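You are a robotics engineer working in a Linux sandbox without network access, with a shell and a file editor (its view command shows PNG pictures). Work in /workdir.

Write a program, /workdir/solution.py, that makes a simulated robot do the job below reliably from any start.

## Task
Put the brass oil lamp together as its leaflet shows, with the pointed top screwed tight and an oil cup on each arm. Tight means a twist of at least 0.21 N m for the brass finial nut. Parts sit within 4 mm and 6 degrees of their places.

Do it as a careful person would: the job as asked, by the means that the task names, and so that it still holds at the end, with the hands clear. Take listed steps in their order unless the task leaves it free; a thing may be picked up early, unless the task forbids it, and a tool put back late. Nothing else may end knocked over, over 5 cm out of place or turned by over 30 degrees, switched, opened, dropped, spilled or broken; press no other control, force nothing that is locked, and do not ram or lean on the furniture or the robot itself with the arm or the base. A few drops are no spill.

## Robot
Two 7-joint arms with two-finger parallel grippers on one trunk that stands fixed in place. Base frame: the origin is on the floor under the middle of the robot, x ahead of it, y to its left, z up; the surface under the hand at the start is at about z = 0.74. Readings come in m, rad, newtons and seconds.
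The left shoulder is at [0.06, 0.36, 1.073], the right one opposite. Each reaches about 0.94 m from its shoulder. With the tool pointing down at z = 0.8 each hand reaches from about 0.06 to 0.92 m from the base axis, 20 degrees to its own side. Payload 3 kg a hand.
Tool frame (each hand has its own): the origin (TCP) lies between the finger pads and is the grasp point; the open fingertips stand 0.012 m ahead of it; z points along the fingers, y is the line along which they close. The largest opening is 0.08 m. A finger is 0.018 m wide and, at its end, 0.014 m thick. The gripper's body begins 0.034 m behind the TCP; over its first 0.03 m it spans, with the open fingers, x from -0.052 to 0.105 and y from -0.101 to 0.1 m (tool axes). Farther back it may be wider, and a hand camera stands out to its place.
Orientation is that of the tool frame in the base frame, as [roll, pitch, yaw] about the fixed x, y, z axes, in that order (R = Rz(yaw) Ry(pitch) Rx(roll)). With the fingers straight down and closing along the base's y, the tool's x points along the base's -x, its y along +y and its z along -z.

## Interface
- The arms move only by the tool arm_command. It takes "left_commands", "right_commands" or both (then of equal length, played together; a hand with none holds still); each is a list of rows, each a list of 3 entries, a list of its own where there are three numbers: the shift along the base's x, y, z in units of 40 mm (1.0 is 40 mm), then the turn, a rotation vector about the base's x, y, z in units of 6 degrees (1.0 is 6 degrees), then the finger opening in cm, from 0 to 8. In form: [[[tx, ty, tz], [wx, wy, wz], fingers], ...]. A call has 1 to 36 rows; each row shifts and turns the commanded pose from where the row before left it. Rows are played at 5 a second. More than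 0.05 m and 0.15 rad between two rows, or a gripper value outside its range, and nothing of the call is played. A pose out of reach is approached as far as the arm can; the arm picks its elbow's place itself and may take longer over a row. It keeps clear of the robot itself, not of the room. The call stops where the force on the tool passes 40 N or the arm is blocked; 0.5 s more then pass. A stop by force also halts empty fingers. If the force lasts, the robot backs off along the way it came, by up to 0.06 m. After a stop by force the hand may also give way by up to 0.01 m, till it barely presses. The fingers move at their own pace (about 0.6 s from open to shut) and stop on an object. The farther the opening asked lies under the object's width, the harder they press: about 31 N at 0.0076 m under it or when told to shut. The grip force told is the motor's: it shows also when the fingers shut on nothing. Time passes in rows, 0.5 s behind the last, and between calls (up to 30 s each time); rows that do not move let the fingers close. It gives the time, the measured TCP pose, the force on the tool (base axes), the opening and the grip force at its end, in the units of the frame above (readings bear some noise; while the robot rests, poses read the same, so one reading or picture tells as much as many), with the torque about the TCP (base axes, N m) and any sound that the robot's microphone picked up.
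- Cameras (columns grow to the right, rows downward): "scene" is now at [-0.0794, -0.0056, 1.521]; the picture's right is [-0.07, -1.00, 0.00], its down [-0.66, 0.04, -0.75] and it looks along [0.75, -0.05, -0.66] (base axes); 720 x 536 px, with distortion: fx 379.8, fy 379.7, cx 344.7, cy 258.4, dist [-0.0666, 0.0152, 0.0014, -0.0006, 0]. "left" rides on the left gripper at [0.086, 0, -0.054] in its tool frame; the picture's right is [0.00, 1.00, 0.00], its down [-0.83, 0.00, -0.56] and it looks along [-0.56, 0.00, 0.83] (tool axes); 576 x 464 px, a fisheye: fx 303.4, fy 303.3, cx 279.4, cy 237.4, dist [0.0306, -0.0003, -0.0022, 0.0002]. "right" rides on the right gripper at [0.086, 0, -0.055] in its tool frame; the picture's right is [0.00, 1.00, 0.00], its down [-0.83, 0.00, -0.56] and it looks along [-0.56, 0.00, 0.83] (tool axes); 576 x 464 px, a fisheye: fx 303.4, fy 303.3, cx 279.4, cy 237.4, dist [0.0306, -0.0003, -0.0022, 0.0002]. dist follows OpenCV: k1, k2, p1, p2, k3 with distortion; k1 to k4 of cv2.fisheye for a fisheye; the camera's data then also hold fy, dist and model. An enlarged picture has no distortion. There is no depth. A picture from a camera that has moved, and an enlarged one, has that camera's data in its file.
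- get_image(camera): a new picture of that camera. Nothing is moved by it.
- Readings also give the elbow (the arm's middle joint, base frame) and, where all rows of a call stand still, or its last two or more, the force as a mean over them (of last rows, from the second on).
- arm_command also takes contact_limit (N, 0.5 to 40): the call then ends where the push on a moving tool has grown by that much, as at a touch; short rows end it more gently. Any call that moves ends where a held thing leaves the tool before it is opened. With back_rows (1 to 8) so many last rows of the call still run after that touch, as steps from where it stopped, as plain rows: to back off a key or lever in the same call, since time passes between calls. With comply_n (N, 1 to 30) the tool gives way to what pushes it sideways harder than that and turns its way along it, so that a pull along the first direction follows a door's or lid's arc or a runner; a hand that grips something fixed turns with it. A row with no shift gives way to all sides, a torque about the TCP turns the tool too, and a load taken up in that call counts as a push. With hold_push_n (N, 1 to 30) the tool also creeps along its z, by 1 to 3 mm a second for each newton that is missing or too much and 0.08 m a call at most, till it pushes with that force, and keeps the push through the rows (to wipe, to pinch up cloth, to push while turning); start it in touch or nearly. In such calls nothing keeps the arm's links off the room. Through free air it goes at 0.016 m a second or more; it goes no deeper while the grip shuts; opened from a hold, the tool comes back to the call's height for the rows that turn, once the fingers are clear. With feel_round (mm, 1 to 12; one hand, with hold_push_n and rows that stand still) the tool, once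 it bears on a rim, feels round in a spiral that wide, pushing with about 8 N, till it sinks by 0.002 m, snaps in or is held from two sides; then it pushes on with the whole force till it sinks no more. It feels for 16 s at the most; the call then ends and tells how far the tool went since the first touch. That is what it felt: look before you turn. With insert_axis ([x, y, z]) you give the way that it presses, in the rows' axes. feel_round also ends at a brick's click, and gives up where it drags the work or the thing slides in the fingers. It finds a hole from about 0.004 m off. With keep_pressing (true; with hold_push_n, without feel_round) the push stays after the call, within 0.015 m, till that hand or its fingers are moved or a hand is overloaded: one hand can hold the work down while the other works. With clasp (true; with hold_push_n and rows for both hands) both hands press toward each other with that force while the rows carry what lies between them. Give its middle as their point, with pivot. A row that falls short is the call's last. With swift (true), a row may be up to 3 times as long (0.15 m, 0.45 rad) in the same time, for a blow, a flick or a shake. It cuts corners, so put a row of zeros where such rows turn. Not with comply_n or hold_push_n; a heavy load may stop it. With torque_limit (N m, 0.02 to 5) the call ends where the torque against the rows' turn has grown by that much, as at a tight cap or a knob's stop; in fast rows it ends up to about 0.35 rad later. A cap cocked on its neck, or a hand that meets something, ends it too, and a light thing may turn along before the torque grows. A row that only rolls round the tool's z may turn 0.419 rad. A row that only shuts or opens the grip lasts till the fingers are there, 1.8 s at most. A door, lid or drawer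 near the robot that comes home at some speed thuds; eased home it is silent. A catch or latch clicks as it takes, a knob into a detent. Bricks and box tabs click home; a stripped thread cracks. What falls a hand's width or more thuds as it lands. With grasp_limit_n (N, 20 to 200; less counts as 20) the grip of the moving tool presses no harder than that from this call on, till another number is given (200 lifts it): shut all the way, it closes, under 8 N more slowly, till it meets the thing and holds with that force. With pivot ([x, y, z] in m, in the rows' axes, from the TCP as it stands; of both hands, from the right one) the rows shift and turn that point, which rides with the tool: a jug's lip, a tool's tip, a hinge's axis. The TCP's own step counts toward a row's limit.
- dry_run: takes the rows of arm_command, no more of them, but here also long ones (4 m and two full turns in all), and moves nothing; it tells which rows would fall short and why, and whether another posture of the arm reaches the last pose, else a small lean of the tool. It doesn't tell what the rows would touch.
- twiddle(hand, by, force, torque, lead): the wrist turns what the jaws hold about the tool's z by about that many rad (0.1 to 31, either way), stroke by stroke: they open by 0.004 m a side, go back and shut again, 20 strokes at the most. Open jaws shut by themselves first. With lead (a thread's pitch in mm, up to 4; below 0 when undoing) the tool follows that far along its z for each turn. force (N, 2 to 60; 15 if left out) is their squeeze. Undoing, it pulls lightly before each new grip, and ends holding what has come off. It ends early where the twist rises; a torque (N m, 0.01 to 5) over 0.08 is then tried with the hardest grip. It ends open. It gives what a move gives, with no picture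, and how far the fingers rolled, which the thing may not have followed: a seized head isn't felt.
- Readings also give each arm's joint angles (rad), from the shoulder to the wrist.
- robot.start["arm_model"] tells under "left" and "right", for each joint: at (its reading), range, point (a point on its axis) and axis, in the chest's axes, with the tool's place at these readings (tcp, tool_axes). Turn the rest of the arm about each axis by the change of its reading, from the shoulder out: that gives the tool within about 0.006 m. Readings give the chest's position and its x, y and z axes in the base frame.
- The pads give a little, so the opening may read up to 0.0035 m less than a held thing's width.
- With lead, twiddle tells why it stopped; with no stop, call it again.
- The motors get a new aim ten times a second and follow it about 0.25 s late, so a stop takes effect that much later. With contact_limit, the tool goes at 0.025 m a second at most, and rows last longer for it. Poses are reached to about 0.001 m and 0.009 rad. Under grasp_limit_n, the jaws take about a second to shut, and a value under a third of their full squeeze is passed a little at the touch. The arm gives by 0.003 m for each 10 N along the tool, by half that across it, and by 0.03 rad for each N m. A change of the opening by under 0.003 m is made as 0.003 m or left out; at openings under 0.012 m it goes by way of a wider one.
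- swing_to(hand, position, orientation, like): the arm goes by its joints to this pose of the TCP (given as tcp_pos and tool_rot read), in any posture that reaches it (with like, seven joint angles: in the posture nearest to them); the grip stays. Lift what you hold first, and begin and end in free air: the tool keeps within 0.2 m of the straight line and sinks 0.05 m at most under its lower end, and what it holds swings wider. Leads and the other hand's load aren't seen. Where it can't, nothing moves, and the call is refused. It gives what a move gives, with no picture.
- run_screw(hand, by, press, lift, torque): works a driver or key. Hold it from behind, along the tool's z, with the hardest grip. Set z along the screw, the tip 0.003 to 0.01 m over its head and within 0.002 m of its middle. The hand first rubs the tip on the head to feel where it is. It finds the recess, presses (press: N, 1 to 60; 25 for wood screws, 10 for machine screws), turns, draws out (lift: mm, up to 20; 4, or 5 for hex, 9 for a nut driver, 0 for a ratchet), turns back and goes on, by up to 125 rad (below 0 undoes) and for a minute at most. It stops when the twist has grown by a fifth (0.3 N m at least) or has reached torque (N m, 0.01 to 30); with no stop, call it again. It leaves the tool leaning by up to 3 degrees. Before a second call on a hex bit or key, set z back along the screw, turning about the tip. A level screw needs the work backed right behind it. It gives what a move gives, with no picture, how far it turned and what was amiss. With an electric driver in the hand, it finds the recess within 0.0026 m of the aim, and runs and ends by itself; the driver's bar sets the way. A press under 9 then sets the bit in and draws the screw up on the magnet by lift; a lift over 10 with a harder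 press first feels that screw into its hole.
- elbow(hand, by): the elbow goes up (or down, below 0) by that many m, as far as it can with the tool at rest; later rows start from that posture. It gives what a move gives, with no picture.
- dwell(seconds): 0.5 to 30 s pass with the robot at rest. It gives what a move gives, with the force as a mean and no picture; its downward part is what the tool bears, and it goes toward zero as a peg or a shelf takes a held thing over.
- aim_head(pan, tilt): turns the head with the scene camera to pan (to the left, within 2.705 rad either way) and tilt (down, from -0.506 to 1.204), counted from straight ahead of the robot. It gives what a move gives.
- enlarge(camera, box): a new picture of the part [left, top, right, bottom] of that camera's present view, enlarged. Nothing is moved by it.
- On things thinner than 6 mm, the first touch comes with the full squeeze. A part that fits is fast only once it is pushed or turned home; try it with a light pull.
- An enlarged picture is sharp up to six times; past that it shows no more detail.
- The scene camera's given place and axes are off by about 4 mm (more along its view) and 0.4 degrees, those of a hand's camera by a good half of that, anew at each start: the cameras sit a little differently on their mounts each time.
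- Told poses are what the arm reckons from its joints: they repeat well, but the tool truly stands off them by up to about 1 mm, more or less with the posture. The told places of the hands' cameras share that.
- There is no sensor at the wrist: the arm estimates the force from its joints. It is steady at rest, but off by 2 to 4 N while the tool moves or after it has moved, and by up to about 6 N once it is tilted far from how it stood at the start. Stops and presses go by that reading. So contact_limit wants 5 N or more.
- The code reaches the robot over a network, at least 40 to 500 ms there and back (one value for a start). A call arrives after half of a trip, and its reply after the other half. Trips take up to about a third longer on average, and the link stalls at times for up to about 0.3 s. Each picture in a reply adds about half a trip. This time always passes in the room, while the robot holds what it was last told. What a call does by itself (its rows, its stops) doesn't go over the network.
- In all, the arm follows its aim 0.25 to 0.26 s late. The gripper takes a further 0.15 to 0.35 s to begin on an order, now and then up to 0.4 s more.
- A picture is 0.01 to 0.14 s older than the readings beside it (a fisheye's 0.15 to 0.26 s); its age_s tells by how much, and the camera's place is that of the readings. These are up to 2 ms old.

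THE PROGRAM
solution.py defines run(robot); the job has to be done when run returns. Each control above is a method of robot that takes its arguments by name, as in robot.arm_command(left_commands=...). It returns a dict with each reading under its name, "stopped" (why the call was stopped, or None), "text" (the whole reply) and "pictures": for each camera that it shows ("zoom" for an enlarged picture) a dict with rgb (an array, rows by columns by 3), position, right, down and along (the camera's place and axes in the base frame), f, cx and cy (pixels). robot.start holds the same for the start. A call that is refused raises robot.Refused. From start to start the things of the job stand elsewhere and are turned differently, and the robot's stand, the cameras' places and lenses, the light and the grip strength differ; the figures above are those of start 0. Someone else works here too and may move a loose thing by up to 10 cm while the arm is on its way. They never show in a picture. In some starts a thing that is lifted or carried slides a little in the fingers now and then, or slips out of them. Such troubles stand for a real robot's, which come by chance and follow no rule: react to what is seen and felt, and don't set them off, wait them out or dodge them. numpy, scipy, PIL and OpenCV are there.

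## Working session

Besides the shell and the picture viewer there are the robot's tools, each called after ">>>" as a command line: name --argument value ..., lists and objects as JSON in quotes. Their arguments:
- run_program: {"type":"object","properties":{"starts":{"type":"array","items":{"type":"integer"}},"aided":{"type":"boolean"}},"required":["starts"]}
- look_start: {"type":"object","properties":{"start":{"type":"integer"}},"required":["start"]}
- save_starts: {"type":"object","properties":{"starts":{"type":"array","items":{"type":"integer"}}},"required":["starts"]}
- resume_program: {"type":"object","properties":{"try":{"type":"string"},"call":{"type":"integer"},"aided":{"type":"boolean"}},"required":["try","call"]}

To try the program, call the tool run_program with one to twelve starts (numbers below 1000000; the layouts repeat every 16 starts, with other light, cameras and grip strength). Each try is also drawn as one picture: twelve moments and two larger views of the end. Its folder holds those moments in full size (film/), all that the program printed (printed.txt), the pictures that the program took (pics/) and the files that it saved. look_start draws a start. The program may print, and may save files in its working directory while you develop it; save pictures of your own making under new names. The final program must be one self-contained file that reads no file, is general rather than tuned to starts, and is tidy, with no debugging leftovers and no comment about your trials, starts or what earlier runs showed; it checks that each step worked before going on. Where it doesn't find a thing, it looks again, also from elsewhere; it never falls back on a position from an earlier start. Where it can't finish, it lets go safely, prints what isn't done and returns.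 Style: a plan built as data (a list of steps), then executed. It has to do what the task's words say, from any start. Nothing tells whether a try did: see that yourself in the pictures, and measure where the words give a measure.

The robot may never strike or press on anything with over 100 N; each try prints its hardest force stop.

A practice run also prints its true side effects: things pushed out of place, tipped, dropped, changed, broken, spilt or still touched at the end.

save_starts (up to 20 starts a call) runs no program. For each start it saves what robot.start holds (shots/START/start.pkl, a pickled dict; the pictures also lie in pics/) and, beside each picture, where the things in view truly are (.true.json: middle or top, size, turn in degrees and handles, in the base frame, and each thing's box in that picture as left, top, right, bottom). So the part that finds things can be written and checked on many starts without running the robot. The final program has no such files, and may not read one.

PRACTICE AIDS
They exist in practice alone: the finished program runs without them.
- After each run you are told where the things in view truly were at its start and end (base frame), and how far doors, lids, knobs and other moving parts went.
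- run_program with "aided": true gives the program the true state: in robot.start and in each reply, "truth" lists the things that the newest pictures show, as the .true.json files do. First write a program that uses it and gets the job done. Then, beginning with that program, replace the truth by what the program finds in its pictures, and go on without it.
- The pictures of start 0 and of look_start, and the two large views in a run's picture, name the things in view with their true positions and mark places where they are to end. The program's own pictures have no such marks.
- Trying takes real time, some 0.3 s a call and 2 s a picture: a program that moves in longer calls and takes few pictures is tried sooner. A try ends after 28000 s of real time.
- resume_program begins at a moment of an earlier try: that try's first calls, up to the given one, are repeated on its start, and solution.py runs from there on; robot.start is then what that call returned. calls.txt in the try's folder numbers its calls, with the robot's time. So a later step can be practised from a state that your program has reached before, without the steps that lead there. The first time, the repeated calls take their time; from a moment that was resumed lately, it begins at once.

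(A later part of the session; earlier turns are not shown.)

>>> run_program --starts '[5008,5009,5010,5011,5012,5013,5014,5015,5016,5017]'

```text
start 5008: the program ran to its end; ended at 922 s after 343 calls; force stops 0; side effects: none; picture: runs/033_start5008/film.png
truly, at the start (base frame, m): brass lamp foot middle [0.765, -0.045, 0.859], turned 180.0 degrees; brass bell collar middle [0.699, 0.067, 0.753], turned 27.0 degrees; brass drip dish middle [0.831, 0.131, 0.753], turned -160.0 degrees; brass vase stem middle [0.592, 0.187, 0.765], turned -59.0 degrees; copper ball bead middle [0.859, 0.305, 0.753], turned -3.0 degrees; five-armed brass bracket middle [0.775, -0.241, 0.752], turned -25.0 degrees; copper reel stem middle [0.549, 0.253, 0.756], turned 105.0 degrees; brass oil cup middle [0.61, -0.002, 0.755], turned -160.0 degrees; brass oil cup middle [0.555, -0.342, 0.755], turned 90.0 degrees; brass oil cup middle [0.549, -0.122, 0.755], turned 147.0 degrees; brass oil cup middle [0.616, -0.492, 0.755], turned -25.0 degrees; brass oil cup middle [0.729, -0.399, 0.755], turned 37.0 degrees; brass finial nut middle [0.562, 0.326, 0.752], turned 144.0 degrees; drilled cup rail middle [0.62, -0.231, 0.747], turned -90.0 degrees
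truly, at the end (base frame, m): brass lamp foot middle [0.687, 0.106, 0.859], turned -171.0 degrees; brass drip dish middle [0.687, 0.105, 0.821], turned -164.0 degrees; brass vase stem middle [0.687, 0.106, 0.859], turned -70.0 degrees; copper ball bead middle [0.687, 0.106, 0.897], turned -26.0 degrees; five-armed brass bracket middle [0.689, 0.112, 0.922], turned -12.0 degrees; copper reel stem middle [0.687, 0.106, 0.95], turned 95.0 degrees; brass oil cup middle [0.749, 0.112, 0.926], turned -40.0 degrees; brass oil cup middle [0.712, 0.049, 0.926], turned -151.0 degrees; brass oil cup middle [0.7, 0.166, 0.926], turned -168.0 degrees; brass oil cup middle [0.641, 0.064, 0.926], turned 20.0 degrees; brass oil cup middle [0.634, 0.137, 0.926], turned 91.0 degrees; brass finial nut middle [0.687, 0.106, 0.992], turned -30.0 degrees
Next: find the lamp's foot.
Next: put the bell collar on the rod.
Next: put the drip dish on the rod.
Next: put the vase stem on the rod.
Next: put the ball bead on the rod.
Next: draw the lamp within easy reach.
Next: put the bracket on the rod.
Next: put the reel stem on the rod.
Next: put the finial on the rod.
Next: screw the finial tight.
Next: put oil cup 1 on its arm.
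Next: put oil cup 2 on its arm.
Setback: the oil cup slipped out of the fingers.
Next: put oil cup 2 on its arm.
Next: put oil cup 3 on its arm.
Next: put oil cup 4 on its arm.
Next: put oil cup 5 on its arm.
Next: stand back and check the lamp.
The lamp is assembled.

start 5009: the program ran to its end; ended at 999 s after 361 calls; force stops 0; side effects: none; picture: runs/033_start5009/film.png
truly, at the start (base frame, m): brass lamp foot middle [0.765, -0.045, 0.859], turned 180.0 degrees; brass bell collar middle [0.656, 0.246, 0.753], turned 101.0 degrees; brass drip dish middle [0.708, 0.106, 0.753], turned 173.0 degrees; brass vase stem middle [0.681, 0.317, 0.765], turned 48.0 degrees; copper ball bead middle [0.669, 0.005, 0.753], turned -92.0 degrees; five-armed brass bracket middle [0.837, -0.305, 0.752], turned -174.0 degrees; copper reel stem middle [0.875, 0.041, 0.756], turned -26.0 degrees; brass oil cup middle [0.573, 0.028, 0.755], turned -89.0 degrees; brass oil cup middle [0.725, -0.171, 0.755], turned -155.0 degrees; brass oil cup middle [0.721, -0.318, 0.755], turned 79.0 degrees; brass oil cup middle [0.546, -0.199, 0.755], turned -120.0 degrees; brass oil cup middle [0.628, -0.459, 0.755], turned -153.0 degrees; brass finial nut middle [0.82, 0.222, 0.752], turned 78.0 degrees; drilled cup rail middle [0.62, -0.231, 0.747], turned -90.0 degrees
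truly, at the end (base frame, m): brass lamp foot middle [0.698, 0.005, 0.859], turned -179.0 degrees; brass bell collar middle [0.699, 0.005, 0.795], turned 69.0 degrees; brass drip dish middle [0.699, 0.005, 0.821], turned 143.0 degrees; brass vase stem middle [0.698, 0.006, 0.859], turned 24.0 degrees; copper ball bead middle [0.698, 0.006, 0.897], turned -91.0 degrees; five-armed brass bracket middle [0.698, -0.001, 0.922], turned 173.0 degrees; copper reel stem middle [0.698, 0.006, 0.95], turned -26.0 degrees; brass oil cup middle [0.741, 0.051, 0.926], turned -180.0 degrees; brass oil cup middle [0.691, -0.057, 0.926], turned -111.0 degrees; brass oil cup middle [0.755, -0.02, 0.926], turned 169.0 degrees; brass oil cup middle [0.668, 0.06, 0.926], turned -165.0 degrees; brass oil cup middle [0.637, -0.007, 0.926], turned 176.0 degrees; brass finial nut middle [0.698, 0.005, 0.992], turned 7.0 degrees
Next: find the lamp's foot.
Next: put the bell collar on the rod.
Next: put the drip dish on the rod.
Next: put the vase stem on the rod.
Next: put the ball bead on the rod.
Next: draw the lamp within easy reach.
Next: put the bracket on the rod.
Setback: the fingers did not get hold of the bracket.
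Next: put the bracket on the rod.
Next: put the reel stem on the rod.
Next: put the finial on the rod.
Next: screw the finial tight.
Next: put oil cup 1 on its arm.
Next: put oil cup 2 on its arm.
Next: put oil cup 3 on its arm.
Next: put oil cup 4 on its arm.
Next: put oil cup 5 on its arm.
Next: stand back and check the lamp.
The lamp is assembled.

start 5010: the program ran to its end; ended at 84 s after 42 calls; force stops 0; side effects: none; picture: runs/033_start5010/film.png
truly, at the start (base frame, m): brass lamp foot middle [0.793, -0.156, 0.859], turned 135.0 degrees; brass bell collar middle [0.413, 0.009, 0.753], turned 126.0 degrees; brass drip dish middle [0.747, 0.081, 0.753], turned 55.0 degrees; brass vase stem middle [0.502, -0.103, 0.765], turned 166.0 degrees; copper ball bead middle [0.628, -0.185, 0.753], turned -16.0 degrees; five-armed brass bracket middle [0.918, -0.284, 0.752], turned 64.0 degrees; copper reel stem middle [0.604, -0.086, 0.756], turned 130.0 degrees; brass oil cup middle [0.78, -0.426, 0.755], turned -119.0 degrees; brass oil cup middle [0.686, -0.365, 0.755], turned 15.0 degrees; brass oil cup middle [0.814, -0.361, 0.758], turned -135.0 degrees; brass oil cup middle [0.648, -0.298, 0.755], turned -70.0 degrees; brass oil cup middle [0.838, -0.481, 0.755], turned 16.0 degrees; brass finial nut middle [0.638, 0.232, 0.752], turned 135.0 degrees; drilled cup rail middle [0.814, -0.361, 0.747], turned -45.0 degrees
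truly, at the end (base frame, m): brass lamp foot middle [0.793, -0.156, 0.859], turned 135.0 degrees; brass bell collar middle [0.555, 0.066, 0.753], turned 127.0 degrees; brass drip dish middle [0.747, 0.081, 0.753], turned 55.0 degrees; brass vase stem middle [0.502, -0.103, 0.765], turned 166.0 degrees; copper ball bead middle [0.628, -0.185, 0.753], turned -16.0 degrees; five-armed brass bracket middle [0.918, -0.284, 0.752], turned 64.0 degrees; copper reel stem middle [0.604, -0.086, 0.756], turned 130.0 degrees; brass oil cup middle [0.78, -0.426, 0.755], turned -119.0 degrees; brass oil cup middle [0.686, -0.365, 0.755], turned 15.0 degrees; brass oil cup middle [0.814, -0.361, 0.758], turned -135.0 degrees; brass oil cup middle [0.648, -0.298, 0.755], turned -70.0 degrees; brass oil cup middle [0.838, -0.481, 0.755], turned 16.0 degrees; brass finial nut middle [0.638, 0.232, 0.752], turned 135.0 degrees; drilled cup rail middle [0.814, -0.361, 0.747], turned -45.0 degrees
Next: find the lamp's foot.
Next: put the bell collar on the rod.
Setback: the right hand fell short of its place.
Setback: the right hand fell short of its place.
Setback: the right hand fell short of its place.
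Setback: the right hand fell short of its place.
Setback: the right hand fell short of its place.
Setback: the right hand fell short of its place.
Not done: put the bell collar on the rod; put the drip dish on the rod; put the vase stem on the rod; put the ball bead on the rod; draw the lamp within easy reach; put the bracket on the rod; put the reel stem on the rod; put the finial on the rod; screw the finial tight; put oil cup 1 on its arm; put oil cup 2 on its arm; put oil cup 3 on its arm; put oil cup 4 on its arm; put oil cup 5 on its arm; stand back and check the lamp.

start 5011: the program ran to its end; ended at 888 s after 326 calls; force stops 0; side effects: none; picture: runs/033_start5011/film.png
truly, at the start (base frame, m): brass lamp foot middle [0.794, -0.063, 0.859], turned -174.0 degrees; brass bell collar middle [0.551, -0.005, 0.753], turned 16.0 degrees; brass drip dish middle [0.782, 0.113, 0.753], turned 60.0 degrees; brass vase stem middle [0.653, 0.258, 0.765], turned -46.0 degrees; copper ball bead middle [0.786, 0.249, 0.753], turned -13.0 degrees; five-armed brass bracket middle [0.845, -0.272, 0.752], turned 101.0 degrees; copper reel stem middle [0.622, 0.116, 0.756], turned 163.0 degrees; brass oil cup middle [0.556, -0.111, 0.755], turned -98.0 degrees; brass oil cup middle [0.668, -0.462, 0.755], turned 86.0 degrees; brass oil cup middle [0.631, 0.013, 0.755], turned 28.0 degrees; brass oil cup middle [0.553, -0.386, 0.755], turned -87.0 degrees; brass oil cup middle [0.548, -0.18, 0.755], turned 60.0 degrees; brass finial nut middle [0.654, 0.185, 0.752], turned 176.0 degrees; drilled cup rail middle [0.62, -0.231, 0.747], turned -90.0 degrees
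truly, at the end (base frame, m): brass lamp foot middle [0.748, -0.1, 0.859], turned -175.0 degrees; brass bell collar middle [0.748, -0.099, 0.795], turned -23.0 degrees; brass drip dish middle [0.748, -0.101, 0.821], turned 20.0 degrees; brass vase stem middle [0.748, -0.1, 0.859], turned -69.0 degrees; copper ball bead middle [0.748, -0.1, 0.897], turned -45.0 degrees; five-armed brass bracket middle [0.748, -0.107, 0.922], turned 180.0 degrees; copper reel stem middle [0.748, -0.1, 0.95], turned 149.0 degrees; brass oil cup middle [0.711, -0.051, 0.926], turned -38.0 degrees; brass oil cup middle [0.807, -0.12, 0.926], turned 131.0 degrees; brass oil cup middle [0.785, -0.051, 0.926], turned -3.0 degrees; brass oil cup middle [0.749, -0.163, 0.926], turned 3.0 degrees; brass oil cup middle [0.69, -0.12, 0.926], turned 76.0 degrees; brass finial nut middle [0.748, -0.1, 0.992], turned 101.0 degrees
Next: find the lamp's foot.
Next: put the bell collar on the rod.
Next: put the drip dish on the rod.
Next: put the vase stem on the rod.
Next: put the ball bead on the rod.
Next: draw the lamp within easy reach.
Next: put the bracket on the rod.
Next: put the reel stem on the rod.
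Next: put the finial on the rod.
Next: screw the finial tight.
Next: put oil cup 1 on its arm.
Next: put oil cup 2 on its arm.
Next: put oil cup 3 on its arm.
Next: put oil cup 4 on its arm.
Next: put oil cup 5 on its arm.
Next: stand back and check the lamp.
The lamp is assembled.

start 5012: the program ran to its end; ended at 954 s after 326 calls; force stops 0; side effects: none; picture: runs/033_start5012/film.png
truly, at the start (base frame, m): brass lamp foot middle [0.8, -0.068, 0.859], turned -87.0 degrees; brass bell collar middle [0.731, 0.056, 0.753], turned 44.0 degrees; brass drip dish middle [0.87, 0.108, 0.753], turned 31.0 degrees; brass vase stem middle [0.781, 0.267, 0.765], turned 104.0 degrees; copper ball bead middle [0.571, -0.036, 0.753], turned 160.0 degrees; five-armed brass bracket middle [0.763, -0.312, 0.752], turned -121.0 degrees; copper reel stem middle [0.565, 0.287, 0.756], turned -60.0 degrees; brass oil cup middle [0.588, 0.094, 0.755], turned 10.0 degrees; brass oil cup middle [0.611, -0.168, 0.758], turned -179.0 degrees; brass oil cup middle [0.541, -0.191, 0.755], turned -179.0 degrees; brass oil cup middle [0.558, -0.449, 0.755], turned -170.0 degrees; brass oil cup middle [0.712, -0.458, 0.755], turned -84.0 degrees; brass finial nut middle [0.713, 0.235, 0.752], turned 111.0 degrees; drilled cup rail middle [0.611, -0.24, 0.747], turned -89.0 degrees
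truly, at the end (base frame, m): brass lamp foot middle [0.663, -0.004, 0.859], turned -81.0 degrees; brass bell collar middle [0.662, -0.004, 0.795], turned 72.0 degrees; brass drip dish middle [0.663, -0.003, 0.821], turned 28.0 degrees; brass vase stem middle [0.662, -0.003, 0.859], turned 67.0 degrees; copper ball bead middle [0.663, -0.003, 0.897], turned 170.0 degrees; five-armed brass bracket middle [0.668, -0.005, 0.922], turned -111.0 degrees; copper reel stem middle [0.662, -0.003, 0.95], turned -69.0 degrees; brass oil cup middle [0.629, 0.049, 0.926], turned -3.0 degrees; brass oil cup middle [0.72, -0.025, 0.926], turned 121.0 degrees; brass oil cup middle [0.659, -0.066, 0.926], turned -104.0 degrees; brass oil cup middle [0.701, 0.045, 0.926], turned -110.0 degrees; brass oil cup middle [0.603, -0.019, 0.926], turned -73.0 degrees; brass finial nut middle [0.663, -0.004, 0.992], turned 56.0 degrees
Next: find the lamp's foot.
Next: put the bell collar on the rod.
Next: put the drip dish on the rod.
Next: put the vase stem on the rod.
Next: put the ball bead on the rod.
Next: draw the lamp within easy reach.
Next: draw the lamp within easy reach.
Next: put the bracket on the rod.
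Next: put the reel stem on the rod.
Next: put the finial on the rod.
Next: screw the finial tight.
Next: put oil cup 1 on its arm.
Next: put oil cup 2 on its arm.
Next: put oil cup 3 on its arm.
Next: put oil cup 4 on its arm.
Next: put oil cup 5 on its arm.
Next: stand back and check the lamp.
The lamp is assembled.

start 5013: the program ran to its end; ended at 844 s after 308 calls; force stops 0; side effects: none; picture: runs/033_start5013/film.png
truly, at the start (base frame, m): brass lamp foot middle [0.75, -0.057, 0.859], turned -69.0 degrees; brass bell collar middle [0.79, 0.376, 0.753], turned -15.0 degrees; brass drip dish middle [0.838, 0.217, 0.753], turned 93.0 degrees; brass vase stem middle [0.606, 0.027, 0.765], turned 65.0 degrees; copper ball bead middle [0.687, 0.288, 0.753], turned -52.0 degrees; five-armed brass bracket middle [0.755, -0.262, 0.752], turned 27.0 degrees; copper reel stem middle [0.586, 0.295, 0.756], turned -34.0 degrees; brass oil cup middle [0.73, 0.118, 0.755], turned 148.0 degrees; brass oil cup middle [0.555, -0.215, 0.755], turned 167.0 degrees; brass oil cup middle [0.542, -0.043, 0.755], turned 141.0 degrees; brass oil cup middle [0.778, -0.461, 0.755], turned 167.0 degrees; brass oil cup middle [0.657, -0.481, 0.755], turned 36.0 degrees; brass finial nut middle [0.562, 0.226, 0.752], turned -147.0 degrees; drilled cup rail middle [0.62, -0.181, 0.747], turned -90.0 degrees; oil lamp leaflet middle [0.975, -0.135, 0.873], turned -88.0 degrees
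truly, at the end (base frame, m): brass lamp foot middle [0.747, -0.097, 0.859], turned -69.0 degrees; brass bell collar middle [0.747, -0.097, 0.795], turned -82.0 degrees; brass drip dish middle [0.747, -0.097, 0.821], turned 53.0 degrees; brass vase stem middle [0.746, -0.097, 0.859], turned 65.0 degrees; copper ball bead middle [0.746, -0.097, 0.897], turned 22.0 degrees; five-armed brass bracket middle [0.743, -0.092, 0.922], turned 37.0 degrees; copper reel stem middle [0.747, -0.098, 0.95], turned -49.0 degrees; brass oil cup middle [0.782, -0.046, 0.926], turned 109.0 degrees; brass oil cup middle [0.749, -0.159, 0.926], turned -103.0 degrees; brass oil cup middle [0.709, -0.048, 0.926], turned 126.0 degrees; brass oil cup middle [0.806, -0.115, 0.926], turned 167.0 degrees; brass oil cup middle [0.688, -0.118, 0.926], turned 66.0 degrees; brass finial nut middle [0.747, -0.097, 0.992], turned 146.0 degrees
Next: find the lamp's foot.
Next: put the bell collar on the rod.
Next: put the drip dish on the rod.
Next: put the vase stem on the rod.
Next: put the ball bead on the rod.
Next: draw the lamp within easy reach.
Next: put the bracket on the rod.
Next: put the reel stem on the rod.
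Next: put the finial on the rod.
Next: screw the finial tight.
Next: put oil cup 1 on its arm.
Next: put oil cup 2 on its arm.
Next: put oil cup 3 on its arm.
Next: put oil cup 4 on its arm.
Next: put oil cup 5 on its arm.
Next: stand back and check the lamp.
The lamp is assembled.

start 5014: the program ran to its end; ended at 911 s after 328 calls; force stops 0; side effects: none; picture: runs/033_start5014/film.png
truly, at the start (base frame, m): brass lamp foot middle [0.749, -0.07, 0.859], turned 169.0 degrees; brass bell collar middle [0.55, -0.128, 0.753], turned 158.0 degrees; brass drip dish middle [0.754, 0.113, 0.753], turned 107.0 degrees; brass vase stem middle [0.617, 0.006, 0.765], turned -17.0 degrees; copper ball bead middle [0.756, 0.239, 0.753], turned -73.0 degrees; five-armed brass bracket middle [0.812, -0.283, 0.752], turned -117.0 degrees; copper reel stem middle [0.692, 0.246, 0.756], turned 5.0 degrees; brass oil cup middle [0.577, 0.119, 0.755], turned -31.0 degrees; brass oil cup middle [0.66, -0.486, 0.755], turned 92.0 degrees; brass oil cup middle [0.85, -0.454, 0.755], turned -52.0 degrees; brass oil cup middle [0.55, -0.343, 0.755], turned 73.0 degrees; brass oil cup middle [0.548, -0.22, 0.755], turned 126.0 degrees; brass finial nut middle [0.858, 0.239, 0.752], turned 78.0 degrees; drilled cup rail middle [0.62, -0.281, 0.747], turned -90.0 degrees
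truly, at the end (base frame, m): brass lamp foot middle [0.672, -0.014, 0.859], turned 168.0 degrees; brass bell collar middle [0.672, -0.014, 0.795], turned 142.0 degrees; brass drip dish middle [0.673, -0.015, 0.821], turned 97.0 degrees; brass vase stem middle [0.672, -0.014, 0.859], turned -39.0 degrees; copper ball bead middle [0.672, -0.014, 0.897], turned -113.0 degrees; five-armed brass bracket middle [0.676, -0.009, 0.922], turned -35.0 degrees; copper reel stem middle [0.672, -0.014, 0.95], turned 4.0 degrees; brass oil cup middle [0.635, 0.035, 0.926], turned -31.0 degrees; brass oil cup middle [0.672, -0.076, 0.926], turned 107.0 degrees; brass oil cup middle [0.614, -0.034, 0.926], turned -22.0 degrees; brass oil cup middle [0.731, -0.033, 0.926], turned 89.0 degrees; brass oil cup middle [0.708, 0.036, 0.926], turned -54.0 degrees; brass finial nut middle [0.672, -0.014, 0.992], turned 8.0 degrees
Next: find the lamp's foot.
Next: put the bell collar on the rod.
Next: put the drip dish on the rod.
Next: put the vase stem on the rod.
Next: put the ball bead on the rod.
Next: draw the lamp within easy reach.
Next: put the bracket on the rod.
Next: put the reel stem on the rod.
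Next: put the finial on the rod.
Next: screw the finial tight.
Next: put oil cup 1 on its arm.
Next: put oil cup 2 on its arm.
Next: put oil cup 3 on its arm.
Next: put oil cup 4 on its arm.
Next: put oil cup 5 on its arm.
Next: stand back and check the lamp.
The lamp is assembled.

start 5015: the program ran to its end; ended at 1152 s after 386 calls; force stops 0; side effects: none; picture: runs/033_start5015/film.png
truly, at the start (base frame, m): brass lamp foot middle [0.753, 0.054, 0.859], turned -160.0 degrees; brass bell collar middle [0.798, 0.427, 0.753], turned 60.0 degrees; brass drip dish middle [0.701, 0.231, 0.753], turned -100.0 degrees; brass vase stem middle [0.586, 0.304, 0.765], turned -73.0 degrees; copper ball bead middle [0.587, 0.111, 0.753], turned 86.0 degrees; five-armed brass bracket middle [0.817, -0.154, 0.752], turned -91.0 degrees; copper reel stem middle [0.707, 0.38, 0.756], turned 132.0 degrees; brass oil cup middle [0.557, -0.031, 0.755], turned -179.0 degrees; brass oil cup middle [0.551, -0.197, 0.755], turned 24.0 degrees; brass oil cup middle [0.643, -0.404, 0.755], turned -172.0 degrees; brass oil cup middle [0.623, -0.202, 0.758], turned 180.0 degrees; brass oil cup middle [0.792, -0.331, 0.755], turned 168.0 degrees; brass finial nut middle [0.943, 0.28, 0.752], turned 78.0 degrees; drilled cup rail middle [0.623, -0.13, 0.747], turned -90.0 degrees
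truly, at the end (base frame, m): brass lamp foot middle [0.7, 0.109, 0.859], turned -159.0 degrees; brass drip dish middle [0.701, 0.108, 0.821], turned -158.0 degrees; brass vase stem middle [0.7, 0.109, 0.859], turned -83.0 degrees; copper ball bead middle [0.7, 0.109, 0.897], turned 88.0 degrees; five-armed brass bracket middle [0.706, 0.109, 0.922], turned -81.0 degrees; copper reel stem middle [0.7, 0.108, 0.95], turned 99.0 degrees; brass oil cup middle [0.728, 0.053, 0.926], turned 150.0 degrees; brass oil cup middle [0.71, 0.17, 0.926], turned -124.0 degrees; brass oil cup middle [0.645, 0.136, 0.926], turned -81.0 degrees; brass oil cup middle [0.761, 0.119, 0.926], turned -75.0 degrees; brass oil cup middle [0.656, 0.064, 0.926], turned -162.0 degrees; brass finial nut middle [0.7, 0.109, 0.992], turned 4.0 degrees
Next: find the lamp's foot.
Next: put the bell collar on the rod.
Next: put the drip dish on the rod.
Next: put the vase stem on the rod.
Next: put the ball bead on the rod.
Next: draw the lamp within easy reach.
Next: put the bracket on the rod.
Next: put the reel stem on the rod.
Next: put the finial on the rod.
Next: screw the finial tight.
Next: put oil cup 1 on its arm.
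Next: put oil cup 2 on its arm.
Next: put oil cup 3 on its arm.
Setback: the cup does not go into its socket.
Next: put oil cup 3 on its arm.
Next: put oil cup 4 on its arm.
Next: put oil cup 5 on its arm.
Next: stand back and check the lamp.
The lamp is assembled.

start 5016: the program ran to its end; ended at 887 s after 326 calls; force stops 0; side effects: none; picture: runs/033_start5016/film.png
truly, at the start (base frame, m): brass lamp foot middle [0.78, -0.029, 0.859], turned 96.0 degrees; brass bell collar middle [0.714, 0.295, 0.753], turned -7.0 degrees; brass drip dish middle [0.904, 0.14, 0.753], turned -168.0 degrees; brass vase stem middle [0.735, 0.193, 0.765], turned 124.0 degrees; copper ball bead middle [0.565, 0.162, 0.753], turned 61.0 degrees; five-armed brass bracket middle [0.754, -0.235, 0.752], turned 36.0 degrees; copper reel stem middle [0.539, -0.003, 0.756], turned -17.0 degrees; brass oil cup middle [0.78, -0.382, 0.755], turned -87.0 degrees; brass oil cup middle [0.633, 0.046, 0.755], turned -113.0 degrees; brass oil cup middle [0.558, -0.425, 0.755], turned 95.0 degrees; brass oil cup middle [0.582, -0.502, 0.755], turned 31.0 degrees; brass oil cup middle [0.688, -0.48, 0.755], turned 99.0 degrees; brass finial nut middle [0.763, 0.107, 0.752], turned -109.0 degrees; drilled cup rail middle [0.62, -0.281, 0.747], turned -90.0 degrees
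truly, at the end (base frame, m): brass lamp foot middle [0.713, -0.058, 0.859], turned 91.0 degrees; brass bell collar middle [0.713, -0.057, 0.795], turned -43.0 degrees; brass drip dish middle [0.713, -0.057, 0.821], turned 138.0 degrees; brass vase stem middle [0.713, -0.058, 0.859], turned 112.0 degrees; copper ball bead middle [0.713, -0.058, 0.897], turned 22.0 degrees; five-armed brass bracket middle [0.707, -0.06, 0.922], turned 112.0 degrees; copper reel stem middle [0.713, -0.058, 0.95], turned -6.0 degrees; brass oil cup middle [0.655, -0.081, 0.926], turned -73.0 degrees; brass oil cup middle [0.674, -0.01, 0.926], turned -128.0 degrees; brass oil cup middle [0.773, -0.074, 0.926], turned 92.0 degrees; brass oil cup middle [0.717, -0.119, 0.926], turned 30.0 degrees; brass oil cup middle [0.746, -0.006, 0.926], turned 159.0 degrees; brass finial nut middle [0.713, -0.058, 0.992], turned 108.0 degrees
Next: find the lamp's foot.
Next: put the bell collar on the rod.
Next: put the drip dish on the rod.
Next: put the vase stem on the rod.
Next: put the ball bead on the rod.
Next: draw the lamp within easy reach.
Next: put the bracket on the rod.
Next: put the reel stem on the rod.
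Next: put the finial on the rod.
Next: screw the finial tight.
Next: put oil cup 1 on its arm.
Next: put oil cup 2 on its arm.
Next: put oil cup 3 on its arm.
Next: put oil cup 4 on its arm.
Next: put oil cup 5 on its arm.
Next: stand back and check the lamp.
The lamp is assembled.

start 5017: the program ran to its end; ended at 1166 s after 411 calls; force stops 0; side effects: none; picture: runs/033_start5017/film.png
truly, at the start (base frame, m): brass lamp foot middle [0.748, 0.014, 0.859], turned -1.0 degrees; brass bell collar middle [0.671, 0.266, 0.753], turned -14.0 degrees; brass drip dish middle [0.787, 0.207, 0.753], turned 168.0 degrees; brass vase stem middle [0.59, 0.161, 0.765], turned -1.0 degrees; copper ball bead middle [0.946, 0.388, 0.753], turned 162.0 degrees; five-armed brass bracket middle [0.747, -0.25, 0.752], turned -179.0 degrees; copper reel stem middle [0.684, 0.396, 0.756], turned -152.0 degrees; brass oil cup middle [0.559, -0.191, 0.755], turned -80.0 degrees; brass oil cup middle [0.574, 0.097, 0.755], turned -78.0 degrees; brass oil cup middle [0.551, -0.275, 0.755], turned 167.0 degrees; brass oil cup middle [0.776, -0.116, 0.755], turned 27.0 degrees; brass oil cup middle [0.697, -0.119, 0.755], turned 110.0 degrees; brass finial nut middle [0.741, 0.317, 0.752], turned 128.0 degrees; drilled cup rail middle [0.62, -0.131, 0.747], turned -90.0 degrees
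truly, at the end (base frame, m): brass lamp foot middle [0.702, 0.108, 0.859], turned -2.0 degrees; brass drip dish middle [0.702, 0.107, 0.821], turned 156.0 degrees; brass vase stem middle [0.701, 0.108, 0.859], turned -172.0 degrees; copper ball bead middle [0.702, 0.108, 0.897], turned 30.0 degrees; five-armed brass bracket middle [0.706, 0.103, 0.922], turned -142.0 degrees; copper reel stem middle [0.702, 0.108, 0.95], turned 178.0 degrees; brass oil cup middle [0.761, 0.129, 0.926], turned -92.0 degrees; brass oil cup middle [0.741, 0.059, 0.926], turned -33.0 degrees; brass oil cup middle [0.643, 0.125, 0.926], turned -117.0 degrees; brass oil cup middle [0.667, 0.057, 0.926], turned 45.0 degrees; brass oil cup middle [0.701, 0.171, 0.926], turned 20.0 degrees; brass finial nut middle [0.702, 0.108, 0.992], turned 144.0 degrees
Next: find the lamp's foot.
Next: put the bell collar on the rod.
Next: put the drip dish on the rod.
Next: put the vase stem on the rod.
Setback: the vase stem slipped out of the fingers.
Next: put the vase stem on the rod.
Setback: the vase stem slipped out of the fingers.
Next: put the vase stem on the rod.
Next: put the ball bead on the rod.
Next: draw the lamp within easy reach.
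Next: put the bracket on the rod.
Next: put the reel stem on the rod.
Next: put the finial on the rod.
Next: screw the finial tight.
Next: put oil cup 1 on its arm.
Next: put oil cup 2 on its arm.
Next: put oil cup 3 on its arm.
Next: put oil cup 4 on its arm.
Next: put oil cup 5 on its arm.
Next: stand back and check the lamp.
The lamp is assembled.
```

```bash
cd /workdir; ls runs | tail -15; ls runs/033_start5010; cat runs/033_start5010/printed.txt; cat runs/033_start5010/calls.txt | cut -c1-260; wc -l w/src/* solution.py
```

```text
032_start405
032_start406
032_start408
032_start410
032_start414
033_start5008
033_start5009
033_start5010
033_start5011
033_start5012
033_start5013
033_start5014
033_start5015
033_start5016
033_start5017
calls.txt
film
film.png
pics
printed.txt
solution.py
Next: find the lamp's foot.
Next: put the bell collar on the rod.
Setback: the right hand fell short of its place.
Setback: the right hand fell short of its place.
Setback: the right hand fell short of its place.
Setback: the right hand fell short of its place.
Setback: the right hand fell short of its place.
Setback: the right hand fell short of its place.
Not done: put the bell collar on the rod; put the drip dish on the rod; put the vase stem on the rod; put the ball bead on the rod; draw the lamp within easy reach; put the bracket on the rod; put the reel stem on the rod; put the finial on the rod; screw the finial tight; put oil cup 1 on its arm; put oil cup 2 on its arm; put oil cup 3 on its arm; put oil cup 4 on its arm; put oil cup 5 on its arm; stand back and check the lamp.
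1 4.2 s arm_command
2 5.1 s elbow
3 6.3 s swing_to
4 9.7 s arm_command
5 10.9 s swing_to
6 12.0 s aim_head
7 12.1 s get_image
8 12.2 s enlarge
9 16.0 s enlarge
10 30.2 s arm_command
11 30.3 s get_image
12 33.4 s arm_command
13 36.6 s arm_command
14 38.2 s arm_command
15 40.6 s arm_command
16 40.7 s get_image
17 41.9 s elbow
18 44.0 s arm_command
19 46.4 s elbow
20 49.4 s arm_command
21 50.5 s elbow
22 53.4 s arm_command
23 55.0 s arm_command
24 57.4 s arm_command
25 57.5 s get_image
26 65.8 s elbow
27 68.6 s arm_command
28 70.0 s arm_command
29 70.9 s elbow
30 71.9 s arm_command
31 73.3 s arm_command
32 74.2 s elbow
33 75.2 s arm_command
34 76.2 s arm_command
35 77.1 s elbow
36 77.9 s arm_command
37 78.9 s arm_command
38 79.8 s elbow
39 80.7 s arm_command
40 81.7 s arm_command
41 82.7 s elbow
42 83.5 s arm_command
    92 w/src/10_geometry.py
   262 w/src/20_shapes.py
   400 w/src/30_vision.py
   149 w/src/40_arm.py
   254 w/src/50_hand.py
   161 w/src/60_room.py
   213 w/src/70_choices.py
   525 w/src/80_skills.py
    68 w/src/90_plan.py
  2124 solution.py
  4248 total
```

```bash
cd /workdir; cat w/src/40_arm*; cat w/src/50_hand*
```

```text
# ------------------------------------------------------------------ stances and the arm's model
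#
# A stance is (x, y, z, yaw, tilt): the point midway between the pads, with the fingers closing
# along a level line. Tilted, they point toward yaw and the camera hangs under the hand.

PAD = Z * 3 * MM


def stances_at(point, yaw, tilt):
    point = np.asarray(point, float)
    return np.stack(np.broadcast_arrays(point[..., 0], point[..., 1], point[..., 2], yaw, tilt), -1)


def tool_at(stance):
    axes = about(Z, stance[..., 3]) @ about(Y, -stance[..., 4]) @ np.diag([-1, 1, -1])
    return frame(stance[..., :3] - axes @ PAD, axes)


def moved(stance, by):
    return stances_at(stance[..., :3] + by, stance[..., 3], stance[..., 4])


def at_height(stance, z):
    return moved(stance, np.asarray(z - stance[..., 2])[..., None] * Z)


def backed_off(stance, distance=0.065):
    return moved(stance, -distance * tool_at(stance)[..., :3, 2])


def bringing(tool_point, target, yaw, tilt):
    """The stances that bring a point of the tool frame to a target."""
    stance = stances_at(target, yaw, tilt)
    return moved(stance, tool_at(stance)[..., :3, :3] @ (PAD - tool_point))


def upright_tilt(held):
    """The tilt at which a part with this pose in the tool frame stands upright."""
    return np.arctan2(-held[..., 0, 2], -held[..., 2, 2])


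def subdivide(path, pace, descent):
    """A path's stances in steps of at most pace, and of at most descent downward."""
    steps = [path[:1]]
    for start, leg in zip(path, np.diff(path, axis=0)):
        count = np.ceil(max(length(leg[:3]) / pace, -leg[2] / descent, length(leg[3:]) / (3.3 * pace)))
        steps.append(start + np.outer(np.arange(1, count + 1) / max(count, 1), leg))
    return np.vstack(steps)


class Arm:
    """The kinematics of one arm, in the base frame."""

    LINK_RADII = np.array([0.05, 0.05, 0.05, 0.06, 0.055, 0.06, 0.06, 0.07, 0.08])

    def __init__(self, model, chest):
        self.home, self.limits = np.array(model["at"]), np.array(model["range"])
        self.points, self.axes = carry(chest, model["point"]), model["axis"] @ chest[:3, :3].T
        self.home_tool = chest @ frame(model["tcp"], rot(rotvec(np.transpose(model["tool_axes"]))))
        self.shoulder, elbow, wrist = self.points[[1, 3, 5]]
        self.span = length(elbow - self.shoulder) + length(wrist - elbow)
        self.stretched = self.home[3] - length(between(elbow - self.shoulder, wrist - elbow))
        self.inward = -np.sign(self.shoulder[1])
        self.mid_yaw = (np.arctan2(-self.home_tool[0, 1], self.home_tool[1, 1])
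                        - self.bearing(self.home_tool[:3, 3])
                        + self.axes[6, 2] * (self.limits[6].mean() - self.home[6]))

    def bearing(self, point):
        return np.arctan2(point[..., 1] - self.shoulder[1], point[..., 0] - self.shoulder[0])

    def distance(self, point):
        return length(point[..., :2] - self.shoulder[:2])

    def unwound(self, stance):
        """The same stance, with its yaw counted as the wrist has to turn for it."""
        middle = self.bearing(stance) + self.mid_yaw
        return stances_at(stance, middle + wrap(stance[..., 3] - middle), stance[..., 4])

    def stance_of(self, tool):
        return self.unwound(stances_at(carry(tool, PAD), np.arctan2(-tool[0, 1], tool[1, 1]),
                                       np.arctan2(-tool[2, 0], -tool[2, 2])))

    def forward(self, joints):
        """The tool's poses, and the points and axes of the joints, for rows of joint angles."""
        pose, points, axes = frame(np.zeros((len(joints), 3))), [], []
        for point, axis, angle in zip(self.points, self.axes, (joints - self.home).T):
            points.append(carry(pose, point))
            axes.append(pose[:, :3, :3] @ axis)
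            turn = about(axis, angle)
            pose = pose @ frame(point - turn @ point, turn)
        return pose @ self.home_tool, np.stack(points, 1), np.stack(axes, 1)

    def solve(self, stances):
        """Joint angles with the elbow up for each stance, and whether they reach it."""
        start, stances = self.stance_of(self.home_tool), self.unwound(stances)
        joints = np.tile(self.home, (len(stances), 1))
        for turn in range(1, 29):
            if turn <= 12:
                goal = tool_at(start + (stances - start) * turn / 12)
            tool, points, axes = self.forward(joints)
            error = np.c_[goal[:, :3, 3] - tool[:, :3, 3],
                          0.15 * np.cross(tool[:, :3, :3], goal[:, :3, :3], axis=1).sum(2)]
            slopes = np.dstack([np.cross(axes, tool[:, None, :3, 3] - points), 0.3 * axes])
            wish = -joints * [0, 0, 0.4, 0, 0, 0, 0] * (turn < 20)
            rest = error - np.einsum("njk,nj->nk", slopes, wish)
            step = wish + (slopes @ np.linalg.solve(slopes.swapaxes(1, 2) @ slopes + 3e-4 * np.eye(6),
                                                    rest[..., None]))[..., 0]
            step /= np.maximum(1, np.abs(step).max(1, keepdims=True) / 0.4)
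            joints = np.clip(joints + step, *self.limits.T)
            joints[:, 3] = np.maximum(joints[:, 3], self.stretched + 0.08)
        return joints, length(error) < 0.7 * MM

    def posture(self, stances):
        """How strained the arm is at each stance (infinite out of reach), and its links' spheres."""
        joints, reached = self.solve(stances)
        tool, points, axes = self.forward(joints)
        elbow, wrist = points[:, 3], points[:, 5]
        leeway = np.abs(joints[..., None] - self.limits).min(2)
        strain = (2 * np.sum(ramp(leeway, 0.4, 0) ** 2, 1) + ramp(np.abs(joints[:, 4]), 0.3, 1.5)
                  + 3 * ramp(length(wrist - self.shoulder), self.span - 0.04, self.span) ** 2
                  + 0.3 * (joints[:, 6] - self.limits[6].mean() / 2) ** 2)
        spheres = ([carry(tool, Z * z) for z in (-0.14, -0.2, -0.26)]
                   + [wrist, wrist + 0.075 * self.inward * axes[:, 5]]
                   + [wrist + (elbow - wrist) * share for share in (0.2, 0.45, 0.7, 1)])
        return np.where(reached & (leeway.min(1) > 0.04), strain, np.inf), np.stack(spheres, 1)

    def assess(self, stances, obstacles, gap, load=Shape([])):
        """For stances in any array shape: the strain, and the room left round arm, hand and load."""
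        flat, hand = stances.reshape(-1, 5), hand_shape(gap)
        strain, spheres = self.posture(flat)
        tools, carried = tool_at(flat), load.surface
        room = np.minimum(obstacles.query(spheres)[0], spheres[..., 2] - TABLE_Z) - self.LINK_RADII
        room = np.minimum(room.min(1) - 0.01, 0.04)
        for index in np.flatnonzero(np.isfinite(strain) & (room > 0)):
            near = obstacles.data[obstacles.query_ball_point(carry(tools[index], Z * -0.06), 0.15)]
            room[index] = hand.distance(carry(inverse(tools[index]), near)).min(initial=room[index])
            beside_load = obstacles.query(carry(tools[index], carried), distance_upper_bound=0.04)[0]
            room[index] = beside_load.min(initial=room[index])
        heights = carry(tools, hand.surface)[..., 2] - TABLE_Z
        needed = np.where(hand.surface[:, 2] > -0.03, 1.5 * MM, 5 * MM)
        strain[np.any(heights < needed, 1)] = np.inf
        return strain.reshape(stances.shape[:-1]), room.reshape(stances.shape[:-1])

    def cost(self, stances, obstacles, gap, load=Shape([])):
        """How awkward each stance is; infinite where it is out of reach or too tight."""
        strain, room = self.assess(np.asarray(stances), obstacles, gap, load)
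        return np.where(room > 5 * MM, strain + 6 * ramp(room, 0.03, 0) ** 2, np.inf)


# ------------------------------------------------------------------ the robot

BRISK, GENTLE, FEELING, CREEPING = 0.036, 0.012, 0.0045, 0.0025     # metres a row


class Link:
    """The robot's controls and its latest readings."""

    def __init__(self, robot):
        self.robot, self.readings = robot, dict(robot.start)

    def __call__(self, control, **arguments):
        try:
            reply = getattr(self.robot, control)(**arguments)
        except self.robot.Refused as refusal:
            raise Setback(f"{control} was refused: {refusal}") from refusal
        self.readings.update(reply)
        return reply


class Camera:
    """One of the robot's cameras; its colour cast is learnt from the table."""

    def __init__(self, link, name):
        self.link, self.name = link, name
        self.colour = View.of(link.robot.start["pictures"][name]).table_colour()

    def develop(self, picture):
        view = View.of(picture)
        if self.colour is None:
            self.colour = view.table_colour()
        return view.balance(90 * TABLE_COLOUR if self.colour is None else self.colour)

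    def look(self):
        return self.develop(self.link("get_image", camera=self.name)["pictures"][self.name])


class Head(Camera):
    def __init__(self, link):
        super().__init__(link, "scene")
        self.offset = np.zeros(3)       # what makes it agree with the hands' cameras

    def develop(self, picture):
        view = super().develop(picture)
        view.camera = shifted(view.camera, self.offset)
        return view

    def overview(self):
        self.link("aim_head", pan=-0.05, tilt=0.78)
        return self.look()

    def close_up(self, overview, points):
        pixels = np.clip(overview.project(points), 0, overview.size - 1)
        box = [int(bound) for bound in (*pixels.min(0), *pixels.max(0))]
        return self.develop(self.link("enlarge", camera=self.name, box=box)["pictures"]["zoom"])


class Hand(Arm, Camera):
    """An arm with its gripper and camera."""

    def __init__(self, link, side):
        start = link.robot.start
        Arm.__init__(self, start["arm_model"][side],
                     frame(start["chest position"], rot(rotvec(np.transpose(start["chest axes"])))))
        Camera.__init__(self, link, side)
        self.opening = 0.08
        self.held = None                # the part in the fingers, posed in the tool frame
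        self.mount = mount_error(View.of(start["pictures"][side]), self.tool, self.gap)
        self.first_view = self.develop(start["pictures"][side])
        self.berth = np.array([0.36, -0.56 * self.inward, 1.08, -30 * DEG * self.inward, 0])

    def reading(self, name):
        return np.asarray(self.link.readings[f"{self.name}_{name}"])

    @property
    def tool(self):
        return frame(self.reading("tcp_pos"),
                     Rotation.from_euler("xyz", self.reading("tool_rot")).as_matrix())

    @property
    def stance(self):
        return self.stance_of(self.tool)

    @property
    def gap(self):
        return float(self.reading("finger_gap"))

    @property
    def load(self):
        return self.held.shape if self.held else Shape([])

    def develop(self, picture):
        view = super().develop(picture)
        view.camera = shifted(view.camera, self.tool[:3, :3] @ self.mount)
        view.cover = hand_shape(self.gap).placed(self.tool)
        return view

    def play(self, shifts, turns, **options):
        """Send rows to the arm; returns why it stopped, or None."""
        rows = [[(shift / 0.04).tolist(), (turn / (6 * DEG)).tolist(), float(100 * self.opening)]
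                for shift, turn in zip(shifts, turns)]
        stopped = None
        while rows and not stopped:
            stopped = self.link("arm_command", **{f"{self.name}_commands": rows[:36]},
                                **options)["stopped"]
            rows = rows[36:]
            if self.held and (self.gap < 3 * MM or "left the tool" in (stopped or "")):
                lost, self.held = self.held, None
                raise Setback(f"the {lost.kind.name} slipped out of the fingers")
        return stopped

    def rest(self, rows=3):
        self.play(np.zeros((rows, 3)), np.zeros((rows, 3)))

    def shut(self):
        self.opening = 0.0
        self.rest()

    def open(self, opening):
        self.held, self.opening = None, min(opening, 0.08)
        self.rest(2)

    def follow(self, stances, pace, **limits):
        """Go through stances in straight lines; returns why the arm stopped, or None."""
        path = subdivide(self.unwound(np.array([self.stance, *stances])), pace, min(pace, GENTLE))
        if len(path) > 2 and pace >= GENTLE:
            path = np.vstack([path[0], path[:2].T @ [0.7, 0.3], path[1:-1],
                              path[-2:].T @ [0.3, 0.7], path[-1]])
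        poses = tool_at(np.vstack([path, path[-1]]))
        poses[0] = self.tool
        return self.play(np.diff(poses[:, :3, 3], axis=0),
                         rotvec(poses[1:, :3, :3] @ poses[:-1, :3, :3].swapaxes(1, 2)), **limits)

    def short_of(self, stance):
        return length(self.stance[:3] - stance[:3])

    def move(self, *stances, pace=GENTLE, slop=5 * MM):
        """Go through stances in free air, and see that the hand arrives."""
        stopped = self.follow(stances, pace)
        if not stopped and slop / 3 < self.short_of(stances[-1]) < 0.03:
            stopped = self.follow(stances[-1:], FEELING)
        if stopped:
            raise Setback(f"the {self.name} arm was stopped: {stopped}")
        if self.short_of(stances[-1]) > slop:
            raise Setback(f"the {self.name} hand fell short of its place")

    def feel(self, *stances, force=10, pace=FEELING):
        """Move slowly; returns whether the move ended at a touch."""
        return bool(self.follow(stances, pace, contact_limit=force))

    @property
    def twist(self):
        """How far the upper arm has drifted round from its usual posture."""
        return abs(self.reading("joint angles")[2] - self.solve(self.stance[None])[0][0, 2])

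    def untwist(self):
        """Take the usual posture again; the hand needs free air all round for this."""
        if self.twist > 0.15:
            self.link("swing_to", hand=self.name, position=self.reading("tcp_pos").tolist(),
                      orientation=self.reading("tool_rot").tolist(),
                      like=self.solve(self.stance[None])[0][0].tolist())

    def raise_elbow(self):
        """Bring a sagging elbow back up to where the arm's model has it."""
        usual = self.forward(self.solve(self.stance[None])[0])[1][0, 3]
        drift = usual - self.reading("elbow")
        if length(drift) > 0.04 and drift[2] > 4 * MM:
            self.link("elbow", hand=self.name, by=float(drift[2]) + 0.01)

    def way_out(self, stance, obstacles):
        """A few short steps from a stance toward free air and an easier posture."""
        way, options = [stance], grid([0, -1, 1], [0, -1, 1], [0, 1], [0], [0, -1, 1])
        for _ in range(4):
            steps = way[-1] + np.c_[0.02 * unit(options[:, :3]), 6 * DEG * options[:, 3:]]
            strain, space = self.assess(steps, obstacles, max(self.gap, self.opening), self.load)
            costs = strain + np.abs(steps[:, 4]) + 0.02 * length(options) - space / MM
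            way.append(steps[np.argmin(costs)])
        return way

    def routes(self, leaving, arriving, clear_z):
        """Ways that join two pieces of a path: straight, or by two stances raised and drawn in."""
        start, goal = leaving[-1], arriving[0]
        ways = [np.vstack([leaving, arriving])]
        for top, draw_in in grid([max(start[2], goal[2]), clear_z, clear_z + 0.06],
                                 [0, 0.06, 0.16] + [-0.06] * bool(self.held)):
            for first_z, early, late, last_z in ((top, 0, 0, top), (start[2], 0, 0.4, top),
                                                 (top, 0.4, 0, goal[2]), (start[2], 0, 0, top),
                                                 (start[2], 0.3, 0.55, top)):
                vias = np.array([at_height(start + early * (goal - start), max(first_z, start[2])),
                                 at_height(goal + late * (start - goal), max(last_z, goal[2]))])
                vias = moved(vias, draw_in * unit((self.shoulder - vias[:, :3]) * [1, 1, 0]))
                ways.append(np.vstack([leaving, vias, arriving]))
        return ways

    def travel(self, goal, room):
        """Go to a stance by a short way that keeps clear of everything."""
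        obstacles, clear_z = room.obstacles(), room.top + (0.085 if self.held else 0.06)
        start, goal = self.stance, self.unwound(goal)

        def effort(way):
            steps = subdivide(way, 0.02, 0.02)
            by_the_lamp = room.near_lamp(steps) & (steps[:, 2] < clear_z - 0.02)
            hazard = room.brink(steps) @ (steps[:, 2] - TABLE_Z) if self.held else 0
            return length(np.diff(way[:, :3], axis=0)).sum() + 0.015 * by_the_lamp.sum() + 0.3 * hazard

        def candidates():
            yield from sorted(self.routes([start], [goal], clear_z), key=effort)
            leaving, arriving = self.way_out(start, obstacles), self.way_out(goal, obstacles)[::-1]
            yield from sorted(self.routes(leaving, arriving, clear_z), key=effort)

        best, best_room = None, -0.012
        for way in candidates():
            steps = subdivide(way, 0.02, 0.02)
            strain, space = self.assess(steps, obstacles, max(self.gap, self.opening), self.load)
            along = np.arange(len(steps)) * 4 * MM
            wanted = np.minimum(0.025, np.minimum(space[0] + along, space[-1] + along[::-1]))
            if np.isfinite(strain[2:-1]).all() and np.min(space - wanted) > best_room:
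                best, best_room = way, np.min(space - wanted)
                if best_room > -4 * MM:
                    break
        if best is None:
            raise Setback(f"the {self.name} hand has no free way")
        self.raise_elbow()
        self.move(*best[1:], pace=BRISK, slop=0.012)
        self.raise_elbow()

    def see_load(self, view):
        """Measure how the held part sits in the fingers; a change needs clear evidence."""
        kind, pose, tool = self.held.kind, self.tool @ self.held.pose, self.tool
        grip, axis = carry(tool, PAD), pose[:3, 2]
        forward = unit(np.cross(tool[:3, 1], axis))
        axes = frame(grip, np.c_[forward, np.cross(axis, forward), axis])

        def fitted(lean, slide, spin, slack):
            turn = about(tool[:3, 1], lean * DEG) @ about(axis, spin * DEG)
            guess = shifted(turned(pose, turn, grip), slide * MM * unit(tool[:3, 2] - Z))
            slack = (*slack, 10 * (kind.symmetry > 0))
            return Thing(kind, *fit(view, kind, guess, slack, axes=axes, reach=3 * MM, creases=0.5))

        def merit(thing):
            lean = length(between(axis, thing.pose[:3, 2]))
            slide = length(thing.middle - carry(pose, kind.middle))
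            return thing.support - 0.025 * np.sqrt(lean / DEG) - 0.005 * slide / MM

        best = fitted(0, 0, 0, (0.4, 1, 1, 0.13, 0.4))
        for lean, slide, spin in grid([0, -10, 10, -22, 22], [0, 5, 10, -4, 15],
                                      [0, -12, 12] if kind.symmetry else [0]):
            best = max(best, fitted(lean, slide, spin, (4, 1.5, 4, 3, 8)), key=merit)
            if best.support > (0.52 if kind.symmetry else 0.66):
                break
        if best.support < 0.3:
            raise Setback(f"the {kind.name} is not in the fingers as it should be")
        self.held = Thing(kind, inverse(tool) @ best.pose, best.support)
```

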